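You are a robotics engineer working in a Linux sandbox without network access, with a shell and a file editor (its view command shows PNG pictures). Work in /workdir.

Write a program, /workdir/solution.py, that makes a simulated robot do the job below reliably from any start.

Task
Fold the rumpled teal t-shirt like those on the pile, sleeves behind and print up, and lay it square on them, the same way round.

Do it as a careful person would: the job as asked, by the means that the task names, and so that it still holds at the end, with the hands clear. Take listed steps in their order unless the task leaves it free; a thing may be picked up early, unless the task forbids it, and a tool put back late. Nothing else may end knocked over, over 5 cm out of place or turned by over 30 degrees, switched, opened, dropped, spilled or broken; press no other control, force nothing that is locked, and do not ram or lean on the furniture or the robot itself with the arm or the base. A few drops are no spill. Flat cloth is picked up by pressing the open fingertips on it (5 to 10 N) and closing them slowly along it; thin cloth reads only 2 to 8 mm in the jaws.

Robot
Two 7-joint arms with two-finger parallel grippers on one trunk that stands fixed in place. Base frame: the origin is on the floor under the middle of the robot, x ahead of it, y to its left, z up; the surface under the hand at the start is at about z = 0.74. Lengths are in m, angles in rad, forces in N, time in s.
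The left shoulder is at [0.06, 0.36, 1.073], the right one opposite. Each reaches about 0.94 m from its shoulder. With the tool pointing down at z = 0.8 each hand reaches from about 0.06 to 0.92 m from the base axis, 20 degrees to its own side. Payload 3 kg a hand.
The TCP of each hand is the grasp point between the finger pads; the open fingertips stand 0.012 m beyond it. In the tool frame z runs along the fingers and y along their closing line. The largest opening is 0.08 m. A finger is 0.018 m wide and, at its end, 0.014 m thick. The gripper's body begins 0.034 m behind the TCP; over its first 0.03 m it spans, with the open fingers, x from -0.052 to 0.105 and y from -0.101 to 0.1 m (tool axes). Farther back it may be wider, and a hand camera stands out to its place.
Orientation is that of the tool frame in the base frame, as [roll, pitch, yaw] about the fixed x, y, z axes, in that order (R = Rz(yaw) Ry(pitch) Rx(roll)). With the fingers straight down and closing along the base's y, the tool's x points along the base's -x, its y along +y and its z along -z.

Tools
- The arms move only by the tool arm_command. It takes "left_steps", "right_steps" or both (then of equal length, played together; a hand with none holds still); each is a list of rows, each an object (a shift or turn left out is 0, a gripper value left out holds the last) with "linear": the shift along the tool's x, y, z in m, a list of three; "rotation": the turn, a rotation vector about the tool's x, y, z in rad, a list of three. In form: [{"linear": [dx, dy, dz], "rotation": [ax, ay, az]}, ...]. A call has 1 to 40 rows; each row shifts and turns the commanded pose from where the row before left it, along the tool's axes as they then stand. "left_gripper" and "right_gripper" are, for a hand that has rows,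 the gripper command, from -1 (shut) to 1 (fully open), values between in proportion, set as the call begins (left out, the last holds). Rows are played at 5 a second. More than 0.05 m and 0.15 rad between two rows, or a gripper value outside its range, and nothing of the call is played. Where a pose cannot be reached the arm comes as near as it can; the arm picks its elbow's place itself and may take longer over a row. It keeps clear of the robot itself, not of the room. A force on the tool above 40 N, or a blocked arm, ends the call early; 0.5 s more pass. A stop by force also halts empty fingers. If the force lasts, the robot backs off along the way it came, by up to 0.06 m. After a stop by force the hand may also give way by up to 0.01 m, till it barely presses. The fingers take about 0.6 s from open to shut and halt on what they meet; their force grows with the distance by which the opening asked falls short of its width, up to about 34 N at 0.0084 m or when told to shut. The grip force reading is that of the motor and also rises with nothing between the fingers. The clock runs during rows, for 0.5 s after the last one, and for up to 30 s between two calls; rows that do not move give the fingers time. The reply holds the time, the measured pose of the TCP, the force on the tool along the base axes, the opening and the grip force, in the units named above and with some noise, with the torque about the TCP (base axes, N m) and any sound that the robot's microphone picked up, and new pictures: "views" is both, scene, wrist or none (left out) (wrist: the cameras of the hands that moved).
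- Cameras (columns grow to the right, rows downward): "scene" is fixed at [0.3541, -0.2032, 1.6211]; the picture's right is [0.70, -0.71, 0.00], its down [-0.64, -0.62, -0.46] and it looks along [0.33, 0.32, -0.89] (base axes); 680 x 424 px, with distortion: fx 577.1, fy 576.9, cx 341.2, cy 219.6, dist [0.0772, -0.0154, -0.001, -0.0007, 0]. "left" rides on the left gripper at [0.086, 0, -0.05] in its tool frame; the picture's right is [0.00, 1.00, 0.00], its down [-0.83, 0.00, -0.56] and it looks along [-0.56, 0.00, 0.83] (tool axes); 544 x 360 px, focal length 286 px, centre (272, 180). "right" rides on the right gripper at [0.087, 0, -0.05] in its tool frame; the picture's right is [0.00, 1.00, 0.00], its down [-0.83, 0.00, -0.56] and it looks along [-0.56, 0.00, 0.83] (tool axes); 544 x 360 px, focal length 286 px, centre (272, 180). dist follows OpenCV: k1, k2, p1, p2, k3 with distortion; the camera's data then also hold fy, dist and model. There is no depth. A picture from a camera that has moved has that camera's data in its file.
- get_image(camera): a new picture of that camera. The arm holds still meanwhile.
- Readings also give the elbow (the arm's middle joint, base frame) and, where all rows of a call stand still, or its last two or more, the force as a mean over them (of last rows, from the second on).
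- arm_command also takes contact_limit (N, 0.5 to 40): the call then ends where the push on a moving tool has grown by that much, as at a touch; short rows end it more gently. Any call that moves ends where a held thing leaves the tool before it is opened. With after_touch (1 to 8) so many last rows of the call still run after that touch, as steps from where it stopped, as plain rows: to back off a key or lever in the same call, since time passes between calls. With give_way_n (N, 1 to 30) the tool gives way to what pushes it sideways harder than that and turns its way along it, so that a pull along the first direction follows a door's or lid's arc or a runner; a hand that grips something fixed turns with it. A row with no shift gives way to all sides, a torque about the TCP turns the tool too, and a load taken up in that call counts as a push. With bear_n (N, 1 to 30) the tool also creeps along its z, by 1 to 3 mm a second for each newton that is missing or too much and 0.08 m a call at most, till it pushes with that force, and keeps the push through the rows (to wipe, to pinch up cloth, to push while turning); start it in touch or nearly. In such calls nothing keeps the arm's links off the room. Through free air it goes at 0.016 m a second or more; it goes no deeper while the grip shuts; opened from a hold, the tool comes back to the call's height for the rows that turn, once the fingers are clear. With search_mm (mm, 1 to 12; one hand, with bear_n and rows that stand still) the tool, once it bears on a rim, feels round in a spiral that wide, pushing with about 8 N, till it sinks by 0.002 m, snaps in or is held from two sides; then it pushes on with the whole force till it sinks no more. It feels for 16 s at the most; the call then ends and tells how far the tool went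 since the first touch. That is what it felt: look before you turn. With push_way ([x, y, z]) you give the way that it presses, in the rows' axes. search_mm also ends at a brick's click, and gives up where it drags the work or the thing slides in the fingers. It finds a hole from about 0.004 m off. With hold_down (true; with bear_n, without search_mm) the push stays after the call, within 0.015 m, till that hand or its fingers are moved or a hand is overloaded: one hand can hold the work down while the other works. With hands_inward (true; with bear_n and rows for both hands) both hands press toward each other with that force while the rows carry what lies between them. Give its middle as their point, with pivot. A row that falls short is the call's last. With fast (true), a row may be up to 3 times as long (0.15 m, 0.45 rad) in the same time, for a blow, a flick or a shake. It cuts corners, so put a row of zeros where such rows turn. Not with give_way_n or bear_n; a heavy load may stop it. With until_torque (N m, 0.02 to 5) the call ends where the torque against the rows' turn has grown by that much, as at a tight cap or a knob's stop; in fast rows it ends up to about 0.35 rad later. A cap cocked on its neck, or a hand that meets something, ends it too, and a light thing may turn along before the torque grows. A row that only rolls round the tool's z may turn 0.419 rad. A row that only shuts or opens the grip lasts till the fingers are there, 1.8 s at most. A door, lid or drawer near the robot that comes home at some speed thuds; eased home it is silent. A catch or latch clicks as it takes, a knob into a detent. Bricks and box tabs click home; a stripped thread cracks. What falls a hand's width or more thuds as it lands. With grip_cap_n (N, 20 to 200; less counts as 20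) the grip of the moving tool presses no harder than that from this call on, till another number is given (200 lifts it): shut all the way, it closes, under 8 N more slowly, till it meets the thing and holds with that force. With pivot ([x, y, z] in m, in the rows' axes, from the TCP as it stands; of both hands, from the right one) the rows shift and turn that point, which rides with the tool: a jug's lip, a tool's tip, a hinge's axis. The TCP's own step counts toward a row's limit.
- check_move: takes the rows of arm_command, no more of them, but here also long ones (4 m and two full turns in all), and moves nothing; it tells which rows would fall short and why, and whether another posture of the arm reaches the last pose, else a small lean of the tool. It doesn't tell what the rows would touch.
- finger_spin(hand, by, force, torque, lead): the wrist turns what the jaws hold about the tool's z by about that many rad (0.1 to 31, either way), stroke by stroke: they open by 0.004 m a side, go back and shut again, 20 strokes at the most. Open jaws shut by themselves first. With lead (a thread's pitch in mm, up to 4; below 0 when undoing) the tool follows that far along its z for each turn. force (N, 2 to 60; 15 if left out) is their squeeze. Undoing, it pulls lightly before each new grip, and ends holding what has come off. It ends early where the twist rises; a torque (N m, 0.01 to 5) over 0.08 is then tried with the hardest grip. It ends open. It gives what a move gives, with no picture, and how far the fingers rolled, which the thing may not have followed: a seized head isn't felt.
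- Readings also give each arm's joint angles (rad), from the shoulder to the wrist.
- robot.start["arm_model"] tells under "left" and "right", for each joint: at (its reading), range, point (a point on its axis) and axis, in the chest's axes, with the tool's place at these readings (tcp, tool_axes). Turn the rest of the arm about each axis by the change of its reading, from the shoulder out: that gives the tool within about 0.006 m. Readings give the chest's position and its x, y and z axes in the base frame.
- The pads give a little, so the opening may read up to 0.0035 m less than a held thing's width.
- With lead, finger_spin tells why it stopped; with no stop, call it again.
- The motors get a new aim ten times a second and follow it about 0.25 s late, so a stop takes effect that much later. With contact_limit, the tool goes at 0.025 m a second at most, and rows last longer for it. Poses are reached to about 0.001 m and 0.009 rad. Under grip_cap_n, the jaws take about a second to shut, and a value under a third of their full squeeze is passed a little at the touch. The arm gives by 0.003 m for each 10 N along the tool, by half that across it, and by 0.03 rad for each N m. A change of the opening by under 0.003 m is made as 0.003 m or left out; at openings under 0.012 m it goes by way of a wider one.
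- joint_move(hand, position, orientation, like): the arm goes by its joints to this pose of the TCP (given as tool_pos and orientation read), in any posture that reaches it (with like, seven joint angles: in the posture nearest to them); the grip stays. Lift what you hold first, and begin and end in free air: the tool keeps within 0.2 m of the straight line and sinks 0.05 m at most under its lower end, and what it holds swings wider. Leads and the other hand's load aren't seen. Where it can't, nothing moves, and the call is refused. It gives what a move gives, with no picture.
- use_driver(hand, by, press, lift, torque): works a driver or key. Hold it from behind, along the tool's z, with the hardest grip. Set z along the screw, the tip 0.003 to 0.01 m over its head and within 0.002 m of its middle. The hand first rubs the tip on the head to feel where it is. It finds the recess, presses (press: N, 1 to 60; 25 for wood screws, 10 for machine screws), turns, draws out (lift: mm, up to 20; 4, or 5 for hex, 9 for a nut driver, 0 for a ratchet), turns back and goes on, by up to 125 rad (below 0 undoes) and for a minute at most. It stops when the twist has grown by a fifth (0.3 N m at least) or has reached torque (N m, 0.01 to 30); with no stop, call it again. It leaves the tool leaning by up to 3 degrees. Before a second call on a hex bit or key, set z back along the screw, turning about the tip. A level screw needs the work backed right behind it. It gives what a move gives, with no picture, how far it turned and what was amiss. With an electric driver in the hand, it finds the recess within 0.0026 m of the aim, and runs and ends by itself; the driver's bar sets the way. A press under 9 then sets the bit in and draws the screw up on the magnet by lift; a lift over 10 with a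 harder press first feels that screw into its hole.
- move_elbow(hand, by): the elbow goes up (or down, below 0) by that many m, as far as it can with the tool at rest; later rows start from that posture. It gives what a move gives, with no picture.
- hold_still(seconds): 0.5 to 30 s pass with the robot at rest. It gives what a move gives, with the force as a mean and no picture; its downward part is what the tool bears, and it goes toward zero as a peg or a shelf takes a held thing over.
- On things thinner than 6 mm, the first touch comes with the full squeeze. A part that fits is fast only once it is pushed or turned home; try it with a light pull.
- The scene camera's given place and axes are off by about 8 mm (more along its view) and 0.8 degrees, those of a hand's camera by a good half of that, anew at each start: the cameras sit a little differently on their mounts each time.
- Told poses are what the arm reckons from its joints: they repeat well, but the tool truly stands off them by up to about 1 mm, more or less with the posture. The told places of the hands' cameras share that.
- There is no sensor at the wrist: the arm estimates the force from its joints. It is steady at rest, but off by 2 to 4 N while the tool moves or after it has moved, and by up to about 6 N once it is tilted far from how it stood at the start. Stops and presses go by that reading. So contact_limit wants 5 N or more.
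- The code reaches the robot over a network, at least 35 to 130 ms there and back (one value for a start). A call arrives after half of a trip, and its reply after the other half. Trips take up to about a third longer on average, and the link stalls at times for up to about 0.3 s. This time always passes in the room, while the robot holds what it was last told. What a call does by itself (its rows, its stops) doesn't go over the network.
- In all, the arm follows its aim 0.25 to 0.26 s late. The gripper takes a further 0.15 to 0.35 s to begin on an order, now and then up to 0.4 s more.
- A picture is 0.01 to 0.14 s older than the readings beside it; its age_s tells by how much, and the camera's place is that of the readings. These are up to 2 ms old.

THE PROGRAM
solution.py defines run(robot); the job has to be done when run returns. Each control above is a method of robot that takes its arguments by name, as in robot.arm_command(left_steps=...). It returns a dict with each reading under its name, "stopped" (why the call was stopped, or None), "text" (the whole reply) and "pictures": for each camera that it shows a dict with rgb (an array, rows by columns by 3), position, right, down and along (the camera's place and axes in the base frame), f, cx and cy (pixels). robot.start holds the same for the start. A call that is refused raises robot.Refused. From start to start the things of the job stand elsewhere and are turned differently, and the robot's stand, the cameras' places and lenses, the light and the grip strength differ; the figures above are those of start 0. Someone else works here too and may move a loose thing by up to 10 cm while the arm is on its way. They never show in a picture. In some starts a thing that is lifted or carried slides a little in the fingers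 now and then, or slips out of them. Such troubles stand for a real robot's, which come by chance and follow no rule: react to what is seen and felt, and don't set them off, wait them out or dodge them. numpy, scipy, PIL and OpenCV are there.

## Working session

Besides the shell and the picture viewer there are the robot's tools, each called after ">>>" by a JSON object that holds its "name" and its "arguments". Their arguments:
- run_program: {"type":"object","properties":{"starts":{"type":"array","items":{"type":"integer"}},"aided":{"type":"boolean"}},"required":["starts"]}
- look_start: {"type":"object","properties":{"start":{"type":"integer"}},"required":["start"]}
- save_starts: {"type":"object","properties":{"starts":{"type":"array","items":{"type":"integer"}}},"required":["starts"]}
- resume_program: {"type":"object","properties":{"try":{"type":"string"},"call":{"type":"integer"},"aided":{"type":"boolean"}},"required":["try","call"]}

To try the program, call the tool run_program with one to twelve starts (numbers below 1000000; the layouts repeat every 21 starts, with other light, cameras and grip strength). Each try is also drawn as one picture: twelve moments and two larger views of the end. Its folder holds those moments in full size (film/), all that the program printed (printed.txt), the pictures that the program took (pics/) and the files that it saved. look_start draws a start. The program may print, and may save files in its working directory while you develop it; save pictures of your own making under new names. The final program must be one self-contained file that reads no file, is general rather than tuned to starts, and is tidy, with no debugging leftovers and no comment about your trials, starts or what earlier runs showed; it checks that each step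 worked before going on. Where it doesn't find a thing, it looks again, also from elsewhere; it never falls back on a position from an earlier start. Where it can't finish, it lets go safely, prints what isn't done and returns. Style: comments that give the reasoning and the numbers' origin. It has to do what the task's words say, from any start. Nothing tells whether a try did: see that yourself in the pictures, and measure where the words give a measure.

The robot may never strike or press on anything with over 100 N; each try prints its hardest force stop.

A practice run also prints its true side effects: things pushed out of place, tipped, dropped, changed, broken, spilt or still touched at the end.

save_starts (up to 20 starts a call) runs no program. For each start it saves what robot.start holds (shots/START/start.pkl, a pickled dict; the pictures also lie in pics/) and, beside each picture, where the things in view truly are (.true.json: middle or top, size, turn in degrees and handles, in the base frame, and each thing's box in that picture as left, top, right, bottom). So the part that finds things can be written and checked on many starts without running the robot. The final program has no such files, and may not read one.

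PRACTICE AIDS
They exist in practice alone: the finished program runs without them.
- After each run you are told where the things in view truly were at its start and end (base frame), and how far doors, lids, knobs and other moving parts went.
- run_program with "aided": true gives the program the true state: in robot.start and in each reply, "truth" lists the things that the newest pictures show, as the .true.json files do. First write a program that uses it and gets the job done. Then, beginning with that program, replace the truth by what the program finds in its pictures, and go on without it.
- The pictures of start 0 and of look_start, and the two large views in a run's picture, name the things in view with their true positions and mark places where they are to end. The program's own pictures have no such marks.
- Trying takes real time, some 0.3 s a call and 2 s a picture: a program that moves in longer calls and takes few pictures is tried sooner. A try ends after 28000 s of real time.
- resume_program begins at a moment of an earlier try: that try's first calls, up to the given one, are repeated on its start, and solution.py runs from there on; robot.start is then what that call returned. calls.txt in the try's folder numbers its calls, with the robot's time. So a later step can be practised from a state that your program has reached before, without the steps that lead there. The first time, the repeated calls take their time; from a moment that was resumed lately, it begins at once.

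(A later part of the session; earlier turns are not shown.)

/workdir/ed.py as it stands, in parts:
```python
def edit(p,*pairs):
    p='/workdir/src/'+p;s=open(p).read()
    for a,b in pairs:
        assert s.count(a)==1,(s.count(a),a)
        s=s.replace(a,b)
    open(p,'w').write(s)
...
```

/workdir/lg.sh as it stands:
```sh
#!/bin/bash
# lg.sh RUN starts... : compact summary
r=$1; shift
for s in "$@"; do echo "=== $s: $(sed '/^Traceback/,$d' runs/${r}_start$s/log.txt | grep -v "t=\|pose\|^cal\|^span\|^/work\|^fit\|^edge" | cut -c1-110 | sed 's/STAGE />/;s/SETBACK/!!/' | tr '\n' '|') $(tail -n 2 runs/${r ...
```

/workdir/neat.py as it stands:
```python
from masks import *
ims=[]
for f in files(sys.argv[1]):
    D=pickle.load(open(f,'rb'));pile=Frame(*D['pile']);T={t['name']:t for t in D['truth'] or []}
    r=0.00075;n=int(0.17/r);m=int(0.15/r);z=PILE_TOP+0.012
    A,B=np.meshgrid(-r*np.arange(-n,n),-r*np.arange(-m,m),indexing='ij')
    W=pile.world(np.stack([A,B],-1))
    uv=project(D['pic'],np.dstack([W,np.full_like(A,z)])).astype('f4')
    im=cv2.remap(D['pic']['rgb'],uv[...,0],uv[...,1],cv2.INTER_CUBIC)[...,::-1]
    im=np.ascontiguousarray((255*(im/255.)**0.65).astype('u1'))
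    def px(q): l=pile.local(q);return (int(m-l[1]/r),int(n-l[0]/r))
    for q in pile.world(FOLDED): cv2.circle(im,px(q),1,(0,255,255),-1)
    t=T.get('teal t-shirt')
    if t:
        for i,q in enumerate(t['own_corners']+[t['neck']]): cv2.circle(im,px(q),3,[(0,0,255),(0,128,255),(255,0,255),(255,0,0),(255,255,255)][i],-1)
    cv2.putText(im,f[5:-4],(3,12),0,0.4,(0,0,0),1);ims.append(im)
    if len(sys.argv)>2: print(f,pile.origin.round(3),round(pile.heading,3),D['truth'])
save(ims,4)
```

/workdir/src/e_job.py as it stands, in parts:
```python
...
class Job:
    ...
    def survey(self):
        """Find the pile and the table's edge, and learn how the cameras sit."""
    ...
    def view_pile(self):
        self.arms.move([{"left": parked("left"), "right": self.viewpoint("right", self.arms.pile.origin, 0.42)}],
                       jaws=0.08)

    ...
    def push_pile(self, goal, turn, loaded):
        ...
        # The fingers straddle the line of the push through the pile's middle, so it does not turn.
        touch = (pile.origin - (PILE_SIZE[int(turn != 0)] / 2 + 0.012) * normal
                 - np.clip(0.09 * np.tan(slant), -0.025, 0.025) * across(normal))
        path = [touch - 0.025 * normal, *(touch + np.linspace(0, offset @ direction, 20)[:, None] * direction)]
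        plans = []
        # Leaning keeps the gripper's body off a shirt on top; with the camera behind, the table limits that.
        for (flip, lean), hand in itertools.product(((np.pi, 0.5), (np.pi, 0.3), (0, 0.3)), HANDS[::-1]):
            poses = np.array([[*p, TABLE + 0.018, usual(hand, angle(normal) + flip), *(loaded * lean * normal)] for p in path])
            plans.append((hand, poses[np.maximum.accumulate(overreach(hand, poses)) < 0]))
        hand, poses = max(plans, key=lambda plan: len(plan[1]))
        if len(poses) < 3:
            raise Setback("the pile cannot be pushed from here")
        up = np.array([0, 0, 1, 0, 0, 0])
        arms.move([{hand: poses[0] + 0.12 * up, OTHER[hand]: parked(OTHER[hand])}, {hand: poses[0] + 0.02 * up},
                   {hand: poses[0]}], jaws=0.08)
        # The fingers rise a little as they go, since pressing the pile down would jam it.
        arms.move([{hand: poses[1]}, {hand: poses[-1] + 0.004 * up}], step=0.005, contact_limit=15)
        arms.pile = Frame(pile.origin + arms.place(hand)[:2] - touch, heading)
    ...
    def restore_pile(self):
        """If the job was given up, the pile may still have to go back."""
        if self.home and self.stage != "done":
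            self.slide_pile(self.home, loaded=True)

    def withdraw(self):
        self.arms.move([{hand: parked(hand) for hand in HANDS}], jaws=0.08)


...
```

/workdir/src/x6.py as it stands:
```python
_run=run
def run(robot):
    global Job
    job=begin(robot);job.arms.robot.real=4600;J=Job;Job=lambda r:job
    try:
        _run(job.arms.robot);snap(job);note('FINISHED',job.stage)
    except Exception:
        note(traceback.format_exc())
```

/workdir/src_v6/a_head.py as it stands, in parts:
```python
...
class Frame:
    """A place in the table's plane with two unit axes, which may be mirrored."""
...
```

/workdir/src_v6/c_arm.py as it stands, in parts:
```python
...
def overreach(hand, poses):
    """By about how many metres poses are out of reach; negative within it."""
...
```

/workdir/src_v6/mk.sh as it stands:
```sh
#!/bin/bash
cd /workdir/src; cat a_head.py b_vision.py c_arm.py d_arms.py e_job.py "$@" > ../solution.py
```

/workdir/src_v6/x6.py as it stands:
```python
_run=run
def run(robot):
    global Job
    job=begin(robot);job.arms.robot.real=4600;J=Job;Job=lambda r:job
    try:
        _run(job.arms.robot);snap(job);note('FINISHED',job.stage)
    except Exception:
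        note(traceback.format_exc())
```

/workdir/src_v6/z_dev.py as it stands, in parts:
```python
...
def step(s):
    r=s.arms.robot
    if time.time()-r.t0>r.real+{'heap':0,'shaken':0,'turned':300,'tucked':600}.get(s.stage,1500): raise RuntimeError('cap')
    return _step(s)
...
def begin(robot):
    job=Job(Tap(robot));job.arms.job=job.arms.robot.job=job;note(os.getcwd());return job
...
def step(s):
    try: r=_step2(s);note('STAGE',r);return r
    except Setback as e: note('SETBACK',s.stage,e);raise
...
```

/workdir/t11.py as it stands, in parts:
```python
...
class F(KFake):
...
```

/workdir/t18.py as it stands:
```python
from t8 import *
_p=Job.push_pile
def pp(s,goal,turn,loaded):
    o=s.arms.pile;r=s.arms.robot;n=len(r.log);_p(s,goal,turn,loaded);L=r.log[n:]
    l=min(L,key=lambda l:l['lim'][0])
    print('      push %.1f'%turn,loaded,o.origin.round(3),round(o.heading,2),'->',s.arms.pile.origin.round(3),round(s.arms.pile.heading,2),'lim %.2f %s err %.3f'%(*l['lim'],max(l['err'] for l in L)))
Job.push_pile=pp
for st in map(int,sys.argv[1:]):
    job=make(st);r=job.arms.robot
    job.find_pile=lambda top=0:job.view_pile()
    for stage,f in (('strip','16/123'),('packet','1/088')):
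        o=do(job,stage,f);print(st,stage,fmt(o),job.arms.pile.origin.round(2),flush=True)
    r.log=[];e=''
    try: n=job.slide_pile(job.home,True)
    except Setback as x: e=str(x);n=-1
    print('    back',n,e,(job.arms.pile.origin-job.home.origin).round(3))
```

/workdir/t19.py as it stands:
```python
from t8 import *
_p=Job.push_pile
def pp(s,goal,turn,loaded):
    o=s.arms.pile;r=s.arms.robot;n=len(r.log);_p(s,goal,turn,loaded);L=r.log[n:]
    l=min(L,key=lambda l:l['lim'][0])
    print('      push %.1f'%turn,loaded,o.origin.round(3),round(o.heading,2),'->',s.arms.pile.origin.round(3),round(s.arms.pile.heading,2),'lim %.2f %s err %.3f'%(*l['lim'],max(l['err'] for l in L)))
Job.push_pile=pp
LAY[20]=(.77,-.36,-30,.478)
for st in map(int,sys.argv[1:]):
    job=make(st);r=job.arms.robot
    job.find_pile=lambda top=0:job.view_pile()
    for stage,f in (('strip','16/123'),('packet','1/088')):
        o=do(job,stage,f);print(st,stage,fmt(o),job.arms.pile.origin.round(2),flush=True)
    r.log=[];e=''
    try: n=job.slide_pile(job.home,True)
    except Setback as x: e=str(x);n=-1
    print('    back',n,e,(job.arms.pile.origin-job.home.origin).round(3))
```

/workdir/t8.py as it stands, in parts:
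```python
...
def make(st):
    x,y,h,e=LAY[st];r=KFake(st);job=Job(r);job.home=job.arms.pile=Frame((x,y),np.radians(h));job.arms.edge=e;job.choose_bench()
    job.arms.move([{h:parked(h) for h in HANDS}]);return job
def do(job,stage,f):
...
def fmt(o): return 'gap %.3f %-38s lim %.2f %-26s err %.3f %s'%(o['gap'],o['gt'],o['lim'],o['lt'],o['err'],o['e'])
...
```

```bash
cd /workdir; cat > e9.py <<'E'
from ed import *
edit('e_job.py',
('''            plans.append((hand, poses[np.maximum.accumulate(overreach(hand, poses)) < 0]))
''','''            # So slow a move may use half of the 19 mm that are otherwise kept from the outstretched arm's reach.
            plans.append((hand, poses[np.maximum.accumulate(overreach(hand, poses)) < 0.009 * loaded]))
'''))
E
python e9.py; export OMP_NUM_THREADS=1; sed -i "s/(('strip','16\/123'),('packet','1\/088'))/(('packet','1\/088'),)/" t18.py; python t18.py 20 7 11 15 16 5; for p in ".779,-.346,-27" ".775,-.33,-25" ".77,-.36,-30" ".785,-.35,-22"; do sed "s/^for st in map/LAY[20]=($p,.478)\nfor st in map/" t18.py > t19.py; echo $p; python t19.py 20 | grep -v "strip\|False"; done
```

```text
      push 1.6 False [ 0.769 -0.346] -0.47 -> [ 0.752 -0.28 ] -0.35 lim 0.52 l4 err 0.000
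      push 1.6 False [ 0.752 -0.28 ] -0.35 -> [ 0.727 -0.216] -0.23 lim 0.52 l4 err 0.000
      push 1.6 False [ 0.727 -0.216] -0.23 -> [ 0.7   -0.158] -0.12 lim 0.52 l4 err 0.000
20 packet gap 0.047 pinch_end/pinch:drum2-l7_1             lim 0.52 stack/pinch_end:l4         err 0.000  [ 0.7  -0.16]
      push -1.6 True [ 0.7   -0.158] -0.12 -> [ 0.661 -0.319] -0.24 lim 0.48 r2 err 0.000
      push -0.0 True [ 0.661 -0.319] -0.24 -> [ 0.764 -0.358] -0.36 lim 0.43 r4 err 0.000
    back 2  [-0.005 -0.012]
      push 1.6 False [ 0.634 -0.34 ] -0.52 -> [ 0.634 -0.16 ] -0.52 lim 0.52 l4 err 0.000
7 packet gap 0.034 pinch_end/pinch:drum2-l7_2             lim 0.48 stack/pinch_end:l4         err 0.000  [ 0.63 -0.16]
      push -1.6 True [ 0.634 -0.16 ] -0.52 -> [ 0.556 -0.295] -0.52 lim 0.47 r4 err 0.000
      push -0.0 True [ 0.556 -0.295] -0.52 -> [ 0.634 -0.34 ] -0.52 lim 0.19 l4 err 0.000
    back 2  [0. 0.]
      push 1.6 False [ 0.623 -0.312] -0.44 -> [ 0.623 -0.192] -0.44 lim 0.53 l4 err 0.000
11 packet gap 0.034 pinch_end/pinch:drum2-l7_2             lim 0.48 stack/pinch_end:l4         err 0.000  [ 0.62 -0.19]
      push -1.6 True [ 0.623 -0.192] -0.44 -> [ 0.577 -0.291] -0.44 lim 0.17 l1 err 0.000
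      push 0.0 True [ 0.577 -0.291] -0.44 -> [ 0.623 -0.312] -0.44 lim 0.05 l3 err 0.000
    back 2  [-0.  0.]
      push 1.6 False [ 0.673 -0.26 ] -0.35 -> [ 0.673 -0.14 ] -0.35 lim 0.52 l4 err 0.000
15 packet gap 0.031 stack/carry:drum2-drum2                lim 0.48 stack/pinch_end:l4         err 0.000  [ 0.67 -0.14]
      push -1.6 True [ 0.673 -0.14 ] -0.35 -> [ 0.634 -0.246] -0.35 lim 0.16 l1 err 0.000
      push -0.0 True [ 0.634 -0.246] -0.35 -> [ 0.673 -0.26 ] -0.35 lim 0.07 l3 err 0.000
    back 2  [-0.  0.]
      push 1.6 False [ 0.71  -0.412] -0.03 -> [ 0.71  -0.152] -0.03 lim 0.52 l4 err 0.000
16 packet gap 0.047 pinch_end/pinch:drum2-l7_1             lim 0.52 stack/pinch_end:l4         err 0.000  [ 0.71 -0.15]
      push -1.6 True [ 0.71  -0.152] -0.03 -> [ 0.701 -0.412] -0.03 lim 0.49 l4 err 0.000
    back 1  [-0.009  0.   ]
      push 1.6 False [ 0.678 -0.285] -0.14 -> [ 0.678 -0.185] -0.14 lim 0.52 l4 err 0.000
5 packet gap 0.047 pinch_end/pinch:drum2-l7_1             lim 0.52 stack/pinch_end:l4         err 0.000  [ 0.68 -0.19]
      push -1.6 True [ 0.678 -0.185] -0.14 -> [ 0.664 -0.283] -0.14 lim 0.47 l4 err 0.000
    back 1  [-0.014  0.002]
.779,-.346,-27
20 packet gap 0.047 pinch_end/pinch:drum2-l7_1             lim 0.52 stack/pinch_end:l4         err 0.000  [ 0.7  -0.14]
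      push -1.6 True [ 0.704 -0.139] -0.12 -> [ 0.685 -0.214] -0.24 lim 0.37 l2 err 0.000
      push -1.6 True [ 0.685 -0.214] -0.24 -> [ 0.653 -0.298] -0.36 lim 0.52 l4 err 0.000
      push -0.0 True [ 0.653 -0.298] -0.36 -> [ 0.772 -0.359] -0.47 lim 0.48 r4 err 0.000
    back 3  [-0.007 -0.013]
.775,-.33,-25
20 packet gap 0.047 pinch_end/pinch:drum2-l7_1             lim 0.52 stack/pinch_end:l4         err 0.000  [ 0.71 -0.14]
      push -1.6 True [ 0.706 -0.142] -0.09 -> [ 0.692 -0.212] -0.21 lim 0.37 l2 err 0.000
      push -1.6 True [ 0.692 -0.212] -0.21 -> [ 0.664 -0.293] -0.33 lim 0.52 l4 err 0.000
      push -0.0 True [ 0.664 -0.293] -0.33 -> [ 0.77  -0.342] -0.44 lim 0.50 r4 err 0.000
    back 3  [-0.005 -0.012]
.77,-.36,-30
20 packet gap 0.047 pinch_end/pinch:drum2-l7_1             lim 0.52 stack/pinch_end:l4         err 0.000  [ 0.7  -0.15]
      push -1.6 True [ 0.702 -0.15 ] -0.17 -> [ 0.688 -0.196] -0.29 lim 0.45 l2 err 0.000
      push -1.6 True [ 0.688 -0.196] -0.29 -> [ 0.641 -0.303] -0.41 lim 0.52 l4 err 0.000
      push -0.0 True [ 0.641 -0.303] -0.41 -> [ 0.762 -0.373] -0.52 lim 0.48 r4 err 0.000
      push 1.6 True [ 0.762 -0.373] -0.52 -> [ 0.77 -0.36] -0.52 lim 0.52 l4 err 0.000
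    back 4  [-0.  0.]
.785,-.35,-22
20 packet gap 0.047 pinch_end/pinch:drum2-l7_1             lim 0.52 stack/pinch_end:l4         err 0.000  [ 0.71 -0.14]
      push -1.6 True [ 0.71  -0.143] -0.03 -> [ 0.68  -0.334] -0.15 lim 0.45 r2 err 0.000
      push -0.0 True [ 0.68  -0.334] -0.15 -> [ 0.782 -0.362] -0.27 lim 0.41 r6 err 0.000
    back 2  [-0.003 -0.012]
```

```bash
cd /workdir/src; ./mk.sh z_dev.py x6.py; cd ..; cat > t20.py <<'E'
src=open('/workdir/t11.py').read();exec(src[:src.index('run(F(')])
job=begin(F(2));job.survey();job.stage='stacked';job.home=Frame(job.home.origin-[0,0.0],job.home.heading)
print(job.step());job.restore_pile();job.withdraw()
os.system('grep -v "t=" log.txt | cut -c1-150; ls')
E
OMP_NUM_THREADS=1 python t20.py; cat > t21.py <<'E'
from t8 import *
job=make(2);r=job.arms.robot
job.find_pile=lambda top=0:job.view_pile()
for stage,f in (('heap','3/056'),('shaken','3/056'),('shaken','0/056'),('turned','6/074'),('turned','16/102'),('tucked','16/102')):
    print(stage,f,fmt(do(job,stage,f)))
E
OMP_NUM_THREADS=1 python t21.py
```

```text
/tmp/fk
pile True [ 0.663 -0.363] -0.1382
edge 0.426 [0.461 0.14 ] [ 0.663 -0.363] -0.1382
neat 0.4088
STAGE done
002_survey_l.pkl
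003_survey_r.pkl
027_find_pile_r.pkl
029_stacked_from_stacked_r.pkl
arms.pkl
log.txt
done
heap 3/056 gap 0.186 pinch_lowest/pinch:drum2-hand4         lim 0.33 shake_out/release:l4       err 0.000 
shaken 3/056 gap 0.178 pinch_lowest/pinch:drum2-hand4         lim 0.33 shake_out/release:l4       err 0.000 
shaken 0/056 gap 0.199 pinch_lowest/pinch:drum2-drum2         lim 0.33 shake_out/release:l4       err 0.000 
turned 6/074 gap 0.185 lay/carry:drum2-drum2                  lim 0.33 turn_over/release:l4       err 0.000 
turned 16/102 gap 0.182 lay/carry:drum2-drum2                  lim 0.34 turn_over/release:l4       err 0.000 
tucked 16/102 gap 0.168 lay/carry:drum2-drum2                  lim 0.33 turn_over/release:l4       err 0.000 
```

>>> {"name": "run_program", "arguments": {"starts": [41,46,57,40,35,39,31,38,50,55,49,48], "aided": true}}

```text
start 41: the program ran to its end; ended at 544 s after 212 calls; force stops 0; side effects: none; picture: runs/024_start41/film.png
truly, at the start (base frame, m): teal t-shirt middle [0.701, -0.091, 0.768], its own corners (two of the hem, then the upper outer ends) [[0.644, -0.06, 0.742], [0.652, -0.151, 0.742], [0.677, -0.184, 0.741], [0.676, -0.001, 0.741]], the middle of its top edge [0.794, -0.132, 0.742], 21% lying open; folded teal t-shirt middle [0.767, -0.348, 0.771], turned -117.0 degrees; folded teal t-shirt middle [0.776, -0.344, 0.75], turned -120.0 degrees
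truly, at the end (base frame, m): teal t-shirt middle [0.587, 0.159, 0.747], its own corners (two of the hem, then the upper outer ends) [[0.748, 0.023, 0.752], [0.491, -0.101, 0.753], [0.669, 0.125, 0.741], [0.689, 0.34, 0.748]], the middle of its top edge [0.544, 0.333, 0.742], 54% lying open; folded teal t-shirt middle [0.767, -0.348, 0.771], turned -117.0 degrees; folded teal t-shirt middle [0.776, -0.344, 0.75], turned -120.0 degrees
Trying again, as the fingers missed the shirt's trailing end.

start 46: the program ran to its end; ended at 475 s after 187 calls; force stops 0; side effects: crew pile was pushed out of place; picture: runs/024_start46/film.png
truly, at the start (base frame, m): teal t-shirt middle [0.453, 0.389, 0.768], its own corners (two of the hem, then the upper outer ends) [[0.391, 0.409, 0.742], [0.416, 0.321, 0.742], [0.446, 0.292, 0.741], [0.412, 0.472, 0.741]], the middle of its top edge [0.552, 0.364, 0.742], 20% lying open; folded teal t-shirt middle [0.561, 0.026, 0.771], turned -76.0 degrees; folded teal t-shirt middle [0.572, 0.038, 0.75], turned -79.0 degrees
truly, at the end (base frame, m): teal t-shirt middle [0.492, 0.088, 0.756], its own corners (two of the hem, then the upper outer ends) [[0.649, 0.216, 0.746], [0.419, 0.256, 0.755], [0.476, 0.032, 0.741], [0.575, 0.128, 0.741]], the middle of its top edge [0.498, -0.01, 0.762], 40% lying open; folded teal t-shirt middle [0.587, -0.24, 0.771], turned -76.0 degrees; folded teal t-shirt middle [0.597, -0.229, 0.75], turned -79.0 degrees
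Trying again, as the fingers missed the shirt's trailing end.

start 57: the program ran to its end; ended at 647 s after 261 calls; force stops 1, the hardest at 40 N; side effects: none; picture: runs/024_start57/film.png
truly, at the start (base frame, m): teal t-shirt middle [0.548, 0.021, 0.768], its own corners (two of the hem, then the upper outer ends) [[0.487, 0.046, 0.742], [0.505, -0.044, 0.742], [0.532, -0.075, 0.741], [0.514, 0.107, 0.741]], the middle of its top edge [0.644, -0.012, 0.742], 20% lying open; folded teal t-shirt middle [0.673, -0.225, 0.771], turned -110.0 degrees; folded teal t-shirt middle [0.682, -0.222, 0.75], turned -113.0 degrees
truly, at the end (base frame, m): teal t-shirt middle [0.496, 0.171, 0.748], its own corners (two of the hem, then the upper outer ends) [[0.611, -0.014, 0.742], [0.409, -0.074, 0.752], [0.558, 0.202, 0.761], [0.65, 0.31, 0.741]], the middle of its top edge [0.406, 0.365, 0.742], 59% lying open; folded teal t-shirt middle [0.65, -0.242, 0.771], turned -114.0 degrees; folded teal t-shirt middle [0.66, -0.244, 0.75], turned -113.0 degrees
Folding anew, as the shirt does not lie neatly.
Trying again, as the shirt's trailing end is not in sight.

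start 40: the program ran to its end; ended at 625 s after 246 calls; force stops 0; side effects: none; picture: runs/024_start40/film.png
truly, at the start (base frame, m): teal t-shirt middle [0.583, -0.004, 0.768], its own corners (two of the hem, then the upper outer ends) [[0.521, 0.016, 0.742], [0.545, -0.072, 0.742], [0.575, -0.101, 0.741], [0.543, 0.08, 0.741]], the middle of its top edge [0.682, -0.03, 0.742], 20% lying open; folded teal t-shirt middle [0.591, -0.217, 0.771], turned -79.0 degrees; folded teal t-shirt middle [0.601, -0.205, 0.75], turned -81.0 degrees
truly, at the end (base frame, m): teal t-shirt middle [0.578, -0.214, 0.798], its own corners (two of the hem, then the upper outer ends) [[0.644, -0.155, 0.787], [0.658, -0.273, 0.785], [0.606, -0.16, 0.811], [0.604, -0.247, 0.801]], the middle of its top edge [0.692, -0.172, 0.783], 27% lying open

start 35: the program ran to its end; ended at 506 s after 210 calls; force stops 1, the hardest at 40 N; side effects: none; picture: runs/024_start35/film.png
truly, at the start (base frame, m): teal t-shirt middle [0.64, 0.071, 0.768], its own corners (two of the hem, then the upper outer ends) [[0.575, 0.062, 0.742], [0.636, -0.006, 0.742], [0.676, -0.019, 0.741], [0.567, 0.129, 0.741]], the middle of its top edge [0.74, 0.092, 0.742], 21% lying open; folded teal t-shirt middle [0.618, -0.218, 0.771], turned -112.0 degrees; folded teal t-shirt middle [0.627, -0.213, 0.75], turned -115.0 degrees
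truly, at the end (base frame, m): teal t-shirt middle [0.604, -0.225, 0.794], its own corners (two of the hem, then the upper outer ends) [[0.728, -0.212, 0.787], [0.674, -0.301, 0.789], [0.659, -0.236, 0.799], [0.617, -0.259, 0.79]], the middle of its top edge [0.705, -0.293, 0.781], 28% lying open

start 39: the program ran to its end; ended at 560 s after 222 calls; force stops 1, the hardest at 40 N; side effects: none; picture: runs/024_start39/film.png
truly, at the start (base frame, m): teal t-shirt middle [0.679, -0.076, 0.768], its own corners (two of the hem, then the upper outer ends) [[0.62, -0.047, 0.742], [0.633, -0.138, 0.742], [0.658, -0.17, 0.741], [0.65, 0.013, 0.741]], the middle of its top edge [0.774, -0.114, 0.742], 20% lying open; folded teal t-shirt middle [0.598, -0.38, 0.771], turned -84.0 degrees; folded teal t-shirt middle [0.61, -0.371, 0.75], turned -86.0 degrees
truly, at the end (base frame, m): teal t-shirt middle [0.572, -0.385, 0.797], its own corners (two of the hem, then the upper outer ends) [[0.667, -0.348, 0.786], [0.664, -0.437, 0.794], [0.609, -0.353, 0.808], [0.598, -0.445, 0.794]], the middle of its top edge [0.679, -0.373, 0.79], 26% lying open; folded teal t-shirt middle [0.591, -0.382, 0.771], turned -85.0 degrees; folded teal t-shirt middle [0.604, -0.381, 0.75], turned -87.0 degrees

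start 31: the program ran to its end; ended at 645 s after 262 calls; force stops 0; side effects: crew pile was pushed out of place; picture: runs/024_start31/film.png
truly, at the start (base frame, m): teal t-shirt middle [0.576, -0.038, 0.768], its own corners (two of the hem, then the upper outer ends) [[0.511, -0.044, 0.742], [0.57, -0.115, 0.742], [0.608, -0.129, 0.741], [0.505, 0.023, 0.741]], the middle of its top edge [0.677, -0.02, 0.742], 21% lying open; folded teal t-shirt middle [0.618, -0.418, 0.771], turned -90.0 degrees; folded teal t-shirt middle [0.628, -0.415, 0.75], turned -92.0 degrees
truly, at the end (base frame, m): teal t-shirt middle [0.512, 0.147, 0.746], its own corners (two of the hem, then the upper outer ends) [[0.568, 0.109, 0.741], [0.414, -0.106, 0.742], [0.716, 0.034, 0.744], [0.399, 0.402, 0.749]], the middle of its top edge [0.624, 0.278, 0.743], 68% lying open; folded teal t-shirt middle [0.609, -0.295, 0.771], turned -87.0 degrees; folded teal t-shirt middle [0.62, -0.295, 0.75], turned -88.0 degrees
Folding anew, as the shirt does not lie neatly.

start 38: the program ran to its end; ended at 345 s after 149 calls; force stops 0; side effects: none; picture: runs/024_start38/film.png
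truly, at the start (base frame, m): teal t-shirt middle [0.57, -0.16, 0.768], its own corners (two of the hem, then the upper outer ends) [[0.505, -0.151, 0.742], [0.545, -0.234, 0.742], [0.579, -0.256, 0.741], [0.515, -0.084, 0.741]], the middle of its top edge [0.671, -0.167, 0.742], 21% lying open; folded teal t-shirt middle [0.595, -0.428, 0.771], turned -74.0 degrees; folded teal t-shirt middle [0.605, -0.416, 0.75], turned -77.0 degrees
truly, at the end (base frame, m): teal t-shirt middle [0.576, -0.425, 0.795], its own corners (two of the hem, then the upper outer ends) [[0.662, -0.354, 0.785], [0.668, -0.48, 0.787], [0.631, -0.405, 0.792], [0.611, -0.444, 0.787]], the middle of its top edge [0.679, -0.389, 0.783], 29% lying open; folded teal t-shirt middle [0.588, -0.417, 0.771], turned -76.0 degrees; folded teal t-shirt middle [0.599, -0.411, 0.75], turned -77.0 degrees
Trying again, as the fingers missed the cloth.

start 50: the program ran to its end; ended at 530 s after 210 calls; force stops 0; side effects: none; picture: runs/024_start50/film.png
truly, at the start (base frame, m): teal t-shirt middle [0.571, 0.121, 0.768], its own corners (two of the hem, then the upper outer ends) [[0.506, 0.115, 0.742], [0.565, 0.044, 0.742], [0.604, 0.03, 0.741], [0.5, 0.181, 0.741]], the middle of its top edge [0.672, 0.139, 0.742], 20% lying open; folded teal t-shirt middle [0.589, -0.179, 0.771], turned -70.0 degrees; folded teal t-shirt middle [0.598, -0.169, 0.75], turned -73.0 degrees
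truly, at the end (base frame, m): teal t-shirt middle [0.558, -0.174, 0.797], its own corners (two of the hem, then the upper outer ends) [[0.623, -0.107, 0.789], [0.652, -0.203, 0.784], [0.558, -0.113, 0.811], [0.572, -0.214, 0.795]], the middle of its top edge [0.665, -0.125, 0.783], 25% lying open

start 55: the program ran to its end; ended at 591 s after 230 calls; force stops 0; side effects: none; picture: runs/024_start55/film.png
truly, at the start (base frame, m): teal t-shirt middle [0.421, 0.004, 0.768], its own corners (two of the hem, then the upper outer ends) [[0.365, 0.038, 0.742], [0.369, -0.053, 0.742], [0.391, -0.088, 0.741], [0.401, 0.095, 0.741]], the middle of its top edge [0.511, -0.043, 0.742], 20% lying open; folded teal t-shirt middle [0.466, -0.256, 0.771], turned -62.0 degrees; folded teal t-shirt middle [0.472, -0.251, 0.75], turned -65.0 degrees
truly, at the end (base frame, m): teal t-shirt middle [0.494, 0.075, 0.748], its own corners (two of the hem, then the upper outer ends) [[0.462, -0.122, 0.742], [0.603, 0.081, 0.741], [0.38, 0.3, 0.748], [0.671, -0.04, 0.749]], the middle of its top edge [0.584, 0.199, 0.742], 56% lying open; folded teal t-shirt middle [0.443, -0.262, 0.771], turned -55.0 degrees; folded teal t-shirt middle [0.447, -0.256, 0.75], turned -57.0 degrees
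Folding anew, as the shirt does not lie neatly.

start 49: the program ran to its end; ended at 552 s after 206 calls; force stops 0; side effects: none; picture: runs/024_start49/film.png
truly, at the start (base frame, m): teal t-shirt middle [0.584, -0.029, 0.768], its own corners (two of the hem, then the upper outer ends) [[0.534, 0.013, 0.742], [0.524, -0.078, 0.742], [0.54, -0.115, 0.741], [0.578, 0.064, 0.741]], the middle of its top edge [0.666, -0.089, 0.742], 21% lying open; folded teal t-shirt middle [0.634, -0.34, 0.771], turned -120.0 degrees; folded teal t-shirt middle [0.643, -0.337, 0.75], turned -122.0 degrees
truly, at the end (base frame, m): teal t-shirt middle [0.467, 0.181, 0.75], its own corners (two of the hem, then the upper outer ends) [[0.427, -0.089, 0.748], [0.64, 0.114, 0.742], [0.401, 0.342, 0.741], [0.566, 0.103, 0.741]], the middle of its top edge [0.44, 0.323, 0.743], 45% lying open; folded teal t-shirt middle [0.634, -0.34, 0.771], turned -120.0 degrees; folded teal t-shirt middle [0.643, -0.337, 0.75], turned -122.0 degrees

start 48: the program ran to its end; ended at 561 s after 212 calls; force stops 0; side effects: none; picture: runs/024_start48/film.png
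truly, at the start (base frame, m): teal t-shirt middle [0.517, 0.002, 0.768], its own corners (two of the hem, then the upper outer ends) [[0.458, 0.031, 0.742], [0.47, -0.06, 0.742], [0.495, -0.092, 0.741], [0.489, 0.091, 0.741]], the middle of its top edge [0.611, -0.037, 0.742], 21% lying open; folded teal t-shirt middle [0.516, -0.425, 0.771], turned -108.0 degrees; folded teal t-shirt middle [0.525, -0.424, 0.75], turned -110.0 degrees
truly, at the end (base frame, m): teal t-shirt middle [0.46, 0.069, 0.751], its own corners (two of the hem, then the upper outer ends) [[0.425, -0.133, 0.751], [0.605, 0.07, 0.744], [0.406, 0.333, 0.751], [0.479, -0.124, 0.748]], the middle of its top edge [0.505, 0.12, 0.749], 38% lying open; folded teal t-shirt middle [0.516, -0.425, 0.771], turned -108.0 degrees; folded teal t-shirt middle [0.525, -0.424, 0.75], turned -110.0 degrees
```

```bash
cd /workdir; ./lg.sh 024 41 46 57 40 35 39 31 38 50 55 49 48 | sed 's/   truth[^|]*|//g'; ls runs/024_start57
```

```text
=== 41: pile True [ 0.764 -0.344] -0.4699|!! heap the fingers missed the shirt's trailing end|>shaken|again|>shaken|again|>shaken|again|>shaken|again|>shaken|again|>shaken|again|>shaken| RuntimeError: cap  
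=== 46: pile True [0.559 0.024] 0.2481|push False [0. 0.]|pile True [ 0.583 -0.238] 0.2466|>heap|>shaken|again|>shaken|again|>shaken|again|>shaken|!! shaken the fingers missed the shirt's trailing end|>shaken| RuntimeError: cap  
=== 57: pile True [ 0.671 -0.224] -0.3574|>heap|push False [0.001 0.   ]|pile True [ 0.665 -0.255] -0.3664|>heap|>shaken|again|>shaken|>turned|>turned|>tucked|near True 0.0023 [0.075 0.22 ] 0.0223|>strip|rect [0.429 0.163] 0.9156|>packet|rect [0.213 0.173] 0.8997|push False [-0.     0.002]|pile True [ 0.676 -0.155] -0.3177|>stacked|neat 1.2308|>heap|push False [0.    0.001]|pile True [ 0.648 -0.242] -0.41|>heap|!! heap the shirt's trailing end is not in sight|>shaken| RuntimeError: cap  
=== 40: pile True [ 0.587 -0.215] 0.2089|>shaken|again|>shaken|again|>shaken|again|>shaken|again|>shaken|>turned|again|>shaken|>turned|>tucked|near True 0.0055 [0.088 0.226] -0.0779|>strip|rect [0.436 0.172] 0.9105|>packet|rect [0.21  0.174] 0.9087|>stacked|neat 0.7043|>done|FINISHED done|    truth [[0.64, -0.16, 0.79], [0.66, -0.27, 0.78], [0.61, -0.16, 0.81], [0.6, -0.25, 0.8], [0.69, -
=== 35: pile True [ 0.615 -0.216] -0.3822|push False [-0.001 -0.   ]|pile True [ 0.609 -0.257] -0.3875|>heap|>shaken|again|>shaken|>turned|again|>shaken|>turned|>tucked|near True 0.0053 [0.093 0.219] -0.1077|>strip|rect [0.43  0.167] 0.9148|>packet|rect [0.208 0.172] 0.9173|push False [0. 0.]|pile True [ 0.613 -0.218] -0.341|>stacked|neat 0.8791|>done|FINISHED done|    truth [[0.73, -0.21, 0.79], [0.67, -0.3, 0.79], [0.66, -0.24, 0.8], [0.62, -0.26, 0.79], [0.7, -0
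=== 39: pile True [ 0.594 -0.381] 0.1072|>shaken|again|>shaken|again|>shaken|again|>shaken|>turned|>turned|>tucked|near True 0.0049 [0.086 0.234] -0.0166|>strip|rect [0.437 0.174] 0.8903|>packet|rect [0.208 0.18 ] 0.8706|push False [-0.001 -0.001]|pile True [ 0.589 -0.343] 0.1491|>stacked|neat 0.8154|push True [-0.001  0.001]|pile True [ 0.582 -0.386] 0.0657|neat 0.7108|>done|FINISHED done|    truth [[0.67, -0.35, 0.79], [0.66, -0.44, 0.79], [0.61, -0.35, 0.81], [0.6, -0.44, 0.79], [0.68, 
=== 31: pile True [ 0.615 -0.416] -0.007|>shaken|>tucked|near False 0.0144 [0.101 0.161] -0.0528|>turned|>tucked|near False 0.0072 [0.094 0.181] -0.1328|>turned|again|>shaken|>turned|>tucked|near True 0.0016 [0.084 0.228] -0.0521|>strip|rect [0.439 0.176] 0.8783|>packet|rect [0.212 0.181] 0.8872|push False [-0.     0.001]|pile True [ 0.611 -0.293] 0.0757|>stacked|neat 1.1961|>heap|>shaken| RuntimeError: cap  
=== 38: pile True [ 0.59  -0.428] 0.2716|!! heap the fingers missed the cloth|>shaken|>turned|>tucked|near True 0.0039 [0.088 0.228] -0.1629|>strip|rect [0.442 0.181] 0.8946|>packet|rect [0.21  0.192] 0.8599|push False [ 0. -0.]|pile True [ 0.579 -0.39 ] 0.3079|>stacked|neat 0.8036|push True [-0.006  0.016]|pile True [ 0.584 -0.436] 0.2166|neat 0.9383|>done|FINISHED done|    truth [[0.66, -0.35, 0.78], [0.67, -0.48, 0.79], [0.63, -0.4, 0.79], [0.61, -0.44, 0.79], [0.68, 
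=== 50: pile True [ 0.586 -0.179] 0.3427|push False [ 0. -0.]|pile True [ 0.595 -0.25 ] 0.3407|>heap|>shaken|again|>shaken|>turned|>tucked|near False 0.0053 [0.076 0.176] -0.1118|>turned|>tucked|near True 0.0058 [0.078 0.216] -0.0618|>strip|rect [0.432 0.169] 0.8995|>packet|rect [0.206 0.175] 0.9025|>stacked|neat 0.6373|push True [-0.014 -0.005]|pile True [ 0.566 -0.168] 0.3571|push True [-0.014 -0.005]|pile True [ 0.569 -0.183] 0.3232|neat 0.6387|>done|FINISHED done|    truth [[0.62, -0.11, 0.79], [0.65, -0.2, 0.78], [0.56, -0.11, 0.81], [0.57, -0.21, 0.8], [0.66, -
=== 55: pile True [ 0.462 -0.257] 0.505|>shaken|again|>shaken|>turned|>turned|>tucked|near True 0.0041 [0.086 0.235] -0.0334|>strip|rect [0.438 0.173] 0.9114|>packet|rect [0.212 0.174] 0.9352|>stacked|neat 1.3697|>heap|>shaken|again|>shaken| RuntimeError: cap  
=== 49: pile True [ 0.631 -0.339] -0.516|>shaken|again|>shaken|again|>shaken|again|>shaken|again|>shaken|again|>shaken|again|>shaken|again|>shaken| RuntimeError: cap  
=== 48: pile True [ 0.513 -0.423] -0.3074|>shaken|again|>shaken|again|>shaken|again|>shaken|>turned|again|>shaken|again|>shaken|again|>shaken|again|>shaken| RuntimeError: cap  
002_survey_l.pkl
003_survey_r.pkl
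027_find_pile_r.pkl
031_heap_r.pkl
032_heap_l.pkl
045_heap_r.pkl
046_heap_l.pkl
051_find_pile_r.pkl
053_heap_r.pkl
054_heap_l.pkl
061_pinch_lowest_r.pkl
069_pinch_lowest_l.pkl
080_shaken_r.pkl
081_shaken_l.pkl
090_pinch_lowest_l.pkl
103_shaken_r.pkl
104_shaken_l.pkl
116_turned_r.pkl
117_turned_l.pkl
130_turned_r.pkl
131_turned_l.pkl
146_tucked_r.pkl
147_tucked_l.pkl
158_strip_r.pkl
159_strip_l.pkl
175_packet_r.pkl
176_packet_l.pkl
181_find_pile_r.pkl
195_stacked_from_stacked_r.pkl
210_heap_r.pkl
211_heap_l.pkl
216_find_pile_r.pkl
218_heap_r.pkl
219_heap_l.pkl
226_pinch_lowest_r.pkl
235_heap_r.pkl
236_heap_l.pkl
243_pinch_lowest_r.pkl
253_pinch_lowest_l.pkl
arms.pkl
calls.txt
film
film.png
log.txt
pics
printed.txt
solution.py
```

```bash
cd /workdir; python neat.py '024_*/*stacked_r'; cat seq.py masks.py sp.py
```

```text
import sys,glob,os,pickle
os.chdir('/workdir')
for f in 'a_head b_vision'.split(): exec(open('src/%s.py'%f).read())
# seq.py runno scale glob [starts]: one row per start of the overview pictures
no,sc,pat=sys.argv[1],float(sys.argv[2]),sys.argv[3];only=sys.argv[4:]
rows=[]
for d in sorted(glob.glob('runs/%s_*'%no),key=lambda s:int(s.split('start')[1].split('_')[0])):
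    if only and d.split('start')[1] not in only: continue
    row=[]
    for f in sorted(sum([glob.glob(d+'/'+p+'.pkl') for p in pat.split(',')],[])):
        D=pickle.load(open(f,'rb'));c=D['centre'];r=CELL/sc;n=int(0.23/r);m=int(0.3/r)
        X,Y=np.meshgrid(c[0]-0.02-r*np.arange(-n,n),c[1]-r*np.arange(-m,m),indexing='ij')
        uv=project(D['pic'],np.stack([X,Y,np.full_like(X,0.744)],-1)).astype('f4')
        im=cv2.remap(D['pic']['rgb'],uv[...,0],uv[...,1],cv2.INTER_LINEAR)[...,::-1]
        im=np.ascontiguousarray((255*(im/255.)**0.65).astype('u1'))
        px=lambda q:(int(m+(c[1]-q[1])/r),int(n+(c[0]-0.02-q[0])/r))
        for t in D.get('truth') or []:
            if t['name']=='teal t-shirt':
                for i,q in enumerate(t['own_corners']+[t['neck']]): cv2.circle(im,px(q),2,[(0,0,255),(0,128,255),(255,0,255),(255,0,0),(255,255,255)][i],-1)
        for q in D['marks']: cv2.drawMarker(im,px(q),(0,255,255),cv2.MARKER_CROSS,7)
        cv2.putText(im,d[14:]+'/'+os.path.basename(f)[:7],(3,12),0,0.4,(0,0,0),1);row.append(im)
    if row: rows.append(row)
per=max(1,1980//rows[0][0].shape[1]);Z=np.zeros_like(rows[0][0])
if max(map(len,rows))*2<=per: rows=[sum([r+[Z]*(max(map(len,rows))-len(r)) for r in rows],[])];per-=per%1
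rows=[r[i:i+per] for r in rows for i in range(0,len(r),per)];n=max(map(len,rows))
cv2.imwrite('m.png',np.vstack([np.hstack(r+[Z]*(n-len(r))) for r in rows]))
import sys,glob,os,pickle
os.chdir('/workdir')
for f in 'a_head b_vision c_arm d_arms e_job'.split(): exec(open('src/%s.py'%f).read())
def load(f):
    D=pickle.load(open(f,'rb'))
    j=Job.__new__(Job);j.arms=Arms.__new__(Arms);j.arms.pile=Frame(*D['pile'])
    mask,ink=j.shirt_in(D['pic']);return D,mask,ink
def files(pat): return sorted(glob.glob('runs/'+pat+'.pkl'),key=lambda s:(s[5:8],int(s.split('start')[1].split('/')[0].split('_')[0]),s))
def tile(D,mask,draw,txt,sc=0.8):
    c=MAP[mask];c=(c.min(0)+c.max(0))/2;r=CELL/sc;n=int(0.22/r);m=int(0.3/r)
    X,Y=np.meshgrid(c[0]-r*np.arange(-n,n),c[1]-r*np.arange(-m,m),indexing='ij')
    uv=project(D['pic'],np.stack([X,Y,np.full_like(X,0.744)],-1)).astype('f4')
    im=cv2.remap(D['pic']['rgb'],uv[...,0],uv[...,1],cv2.INTER_LINEAR)[...,::-1]
    im=np.ascontiguousarray((255*(im/255.)**0.65).astype('u1'))
    px=lambda q:(int(m+(c[1]-q[1])/r),int(n+(c[0]-q[0])/r))
    for P,col,rad in draw:
        for q in P: cv2.circle(im,px(q),rad,col,-1)
    for i,t in enumerate(txt): cv2.putText(im,t,(3,12+12*i),0,0.38,(0,0,0),1)
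    return im
def save(ims,per=8,name='m.png'):
    while len(ims)%per: ims.append(np.zeros_like(ims[0]))
    cv2.imwrite(name,np.vstack([np.hstack(ims[i:i+per]) for i in range(0,len(ims),per)]))
import sys,glob,cv2,json,numpy as np
exec(open('masks.py').read())
rows=[]
for d in sorted(glob.glob('runs/%s_*'%sys.argv[1])):
  for f in sorted(glob.glob(d+'/*strip_l.pkl')):
    g=[x for x in sorted(glob.glob(d+'/*packet_l.pkl')) if x>f][:1];row=[]
    for h,m in zip([f]+g,(250,140)):
        D,mask,ink=load(h);c=MAP[mask].mean(0);r=0.001;n=125
        X,Y=np.meshgrid(c[0]-r*np.arange(-n,n),c[1]-r*np.arange(-m,m),indexing='ij')
        uv=project(D['pic'],np.stack([X,Y,np.full_like(X,0.748)],-1)).astype('f4')
        im=cv2.remap(D['pic']['rgb'],uv[...,0],uv[...,1],cv2.INTER_CUBIC)[...,::-1].astype('f4')
        im=np.ascontiguousarray(np.clip((im/np.median(im[90:160,m-50:m+50,1]))**1.5*130,0,255).astype('u1'))
        px=lambda q:(int(m+(c[1]-q[1])/r),int(n+(c[0]-q[0])/r))
        for q in D['marks']: cv2.drawMarker(im,px(q),(0,255,255),cv2.MARKER_CROSS,9)
        for t in D.get('truth') or []:
            if t['name']=='teal t-shirt':
                for i,q in enumerate(t['own_corners']+[t['neck']]): cv2.circle(im,px(q),2,[(0,0,255),(0,128,255),(255,0,255),(255,0,0),(255,255,255)][i],-1)
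        cv2.putText(im,h[5:-4],(3,14),0,0.4,(0,0,0),1);row.append(im)
    rows.append(np.hstack(row+[np.zeros((250,280,3),'u1')]*(2-len(row))))
rows+=[rows[0]*0]*(len(rows)%2)
cv2.imwrite('m.png',np.vstack([np.hstack(rows[i:i+2]) for i in range(0,len(rows),2)]))
```

```bash
cd /workdir; python neat.py '024_*/*stacked_from_stacked_r'
```

```text
(no output)
```

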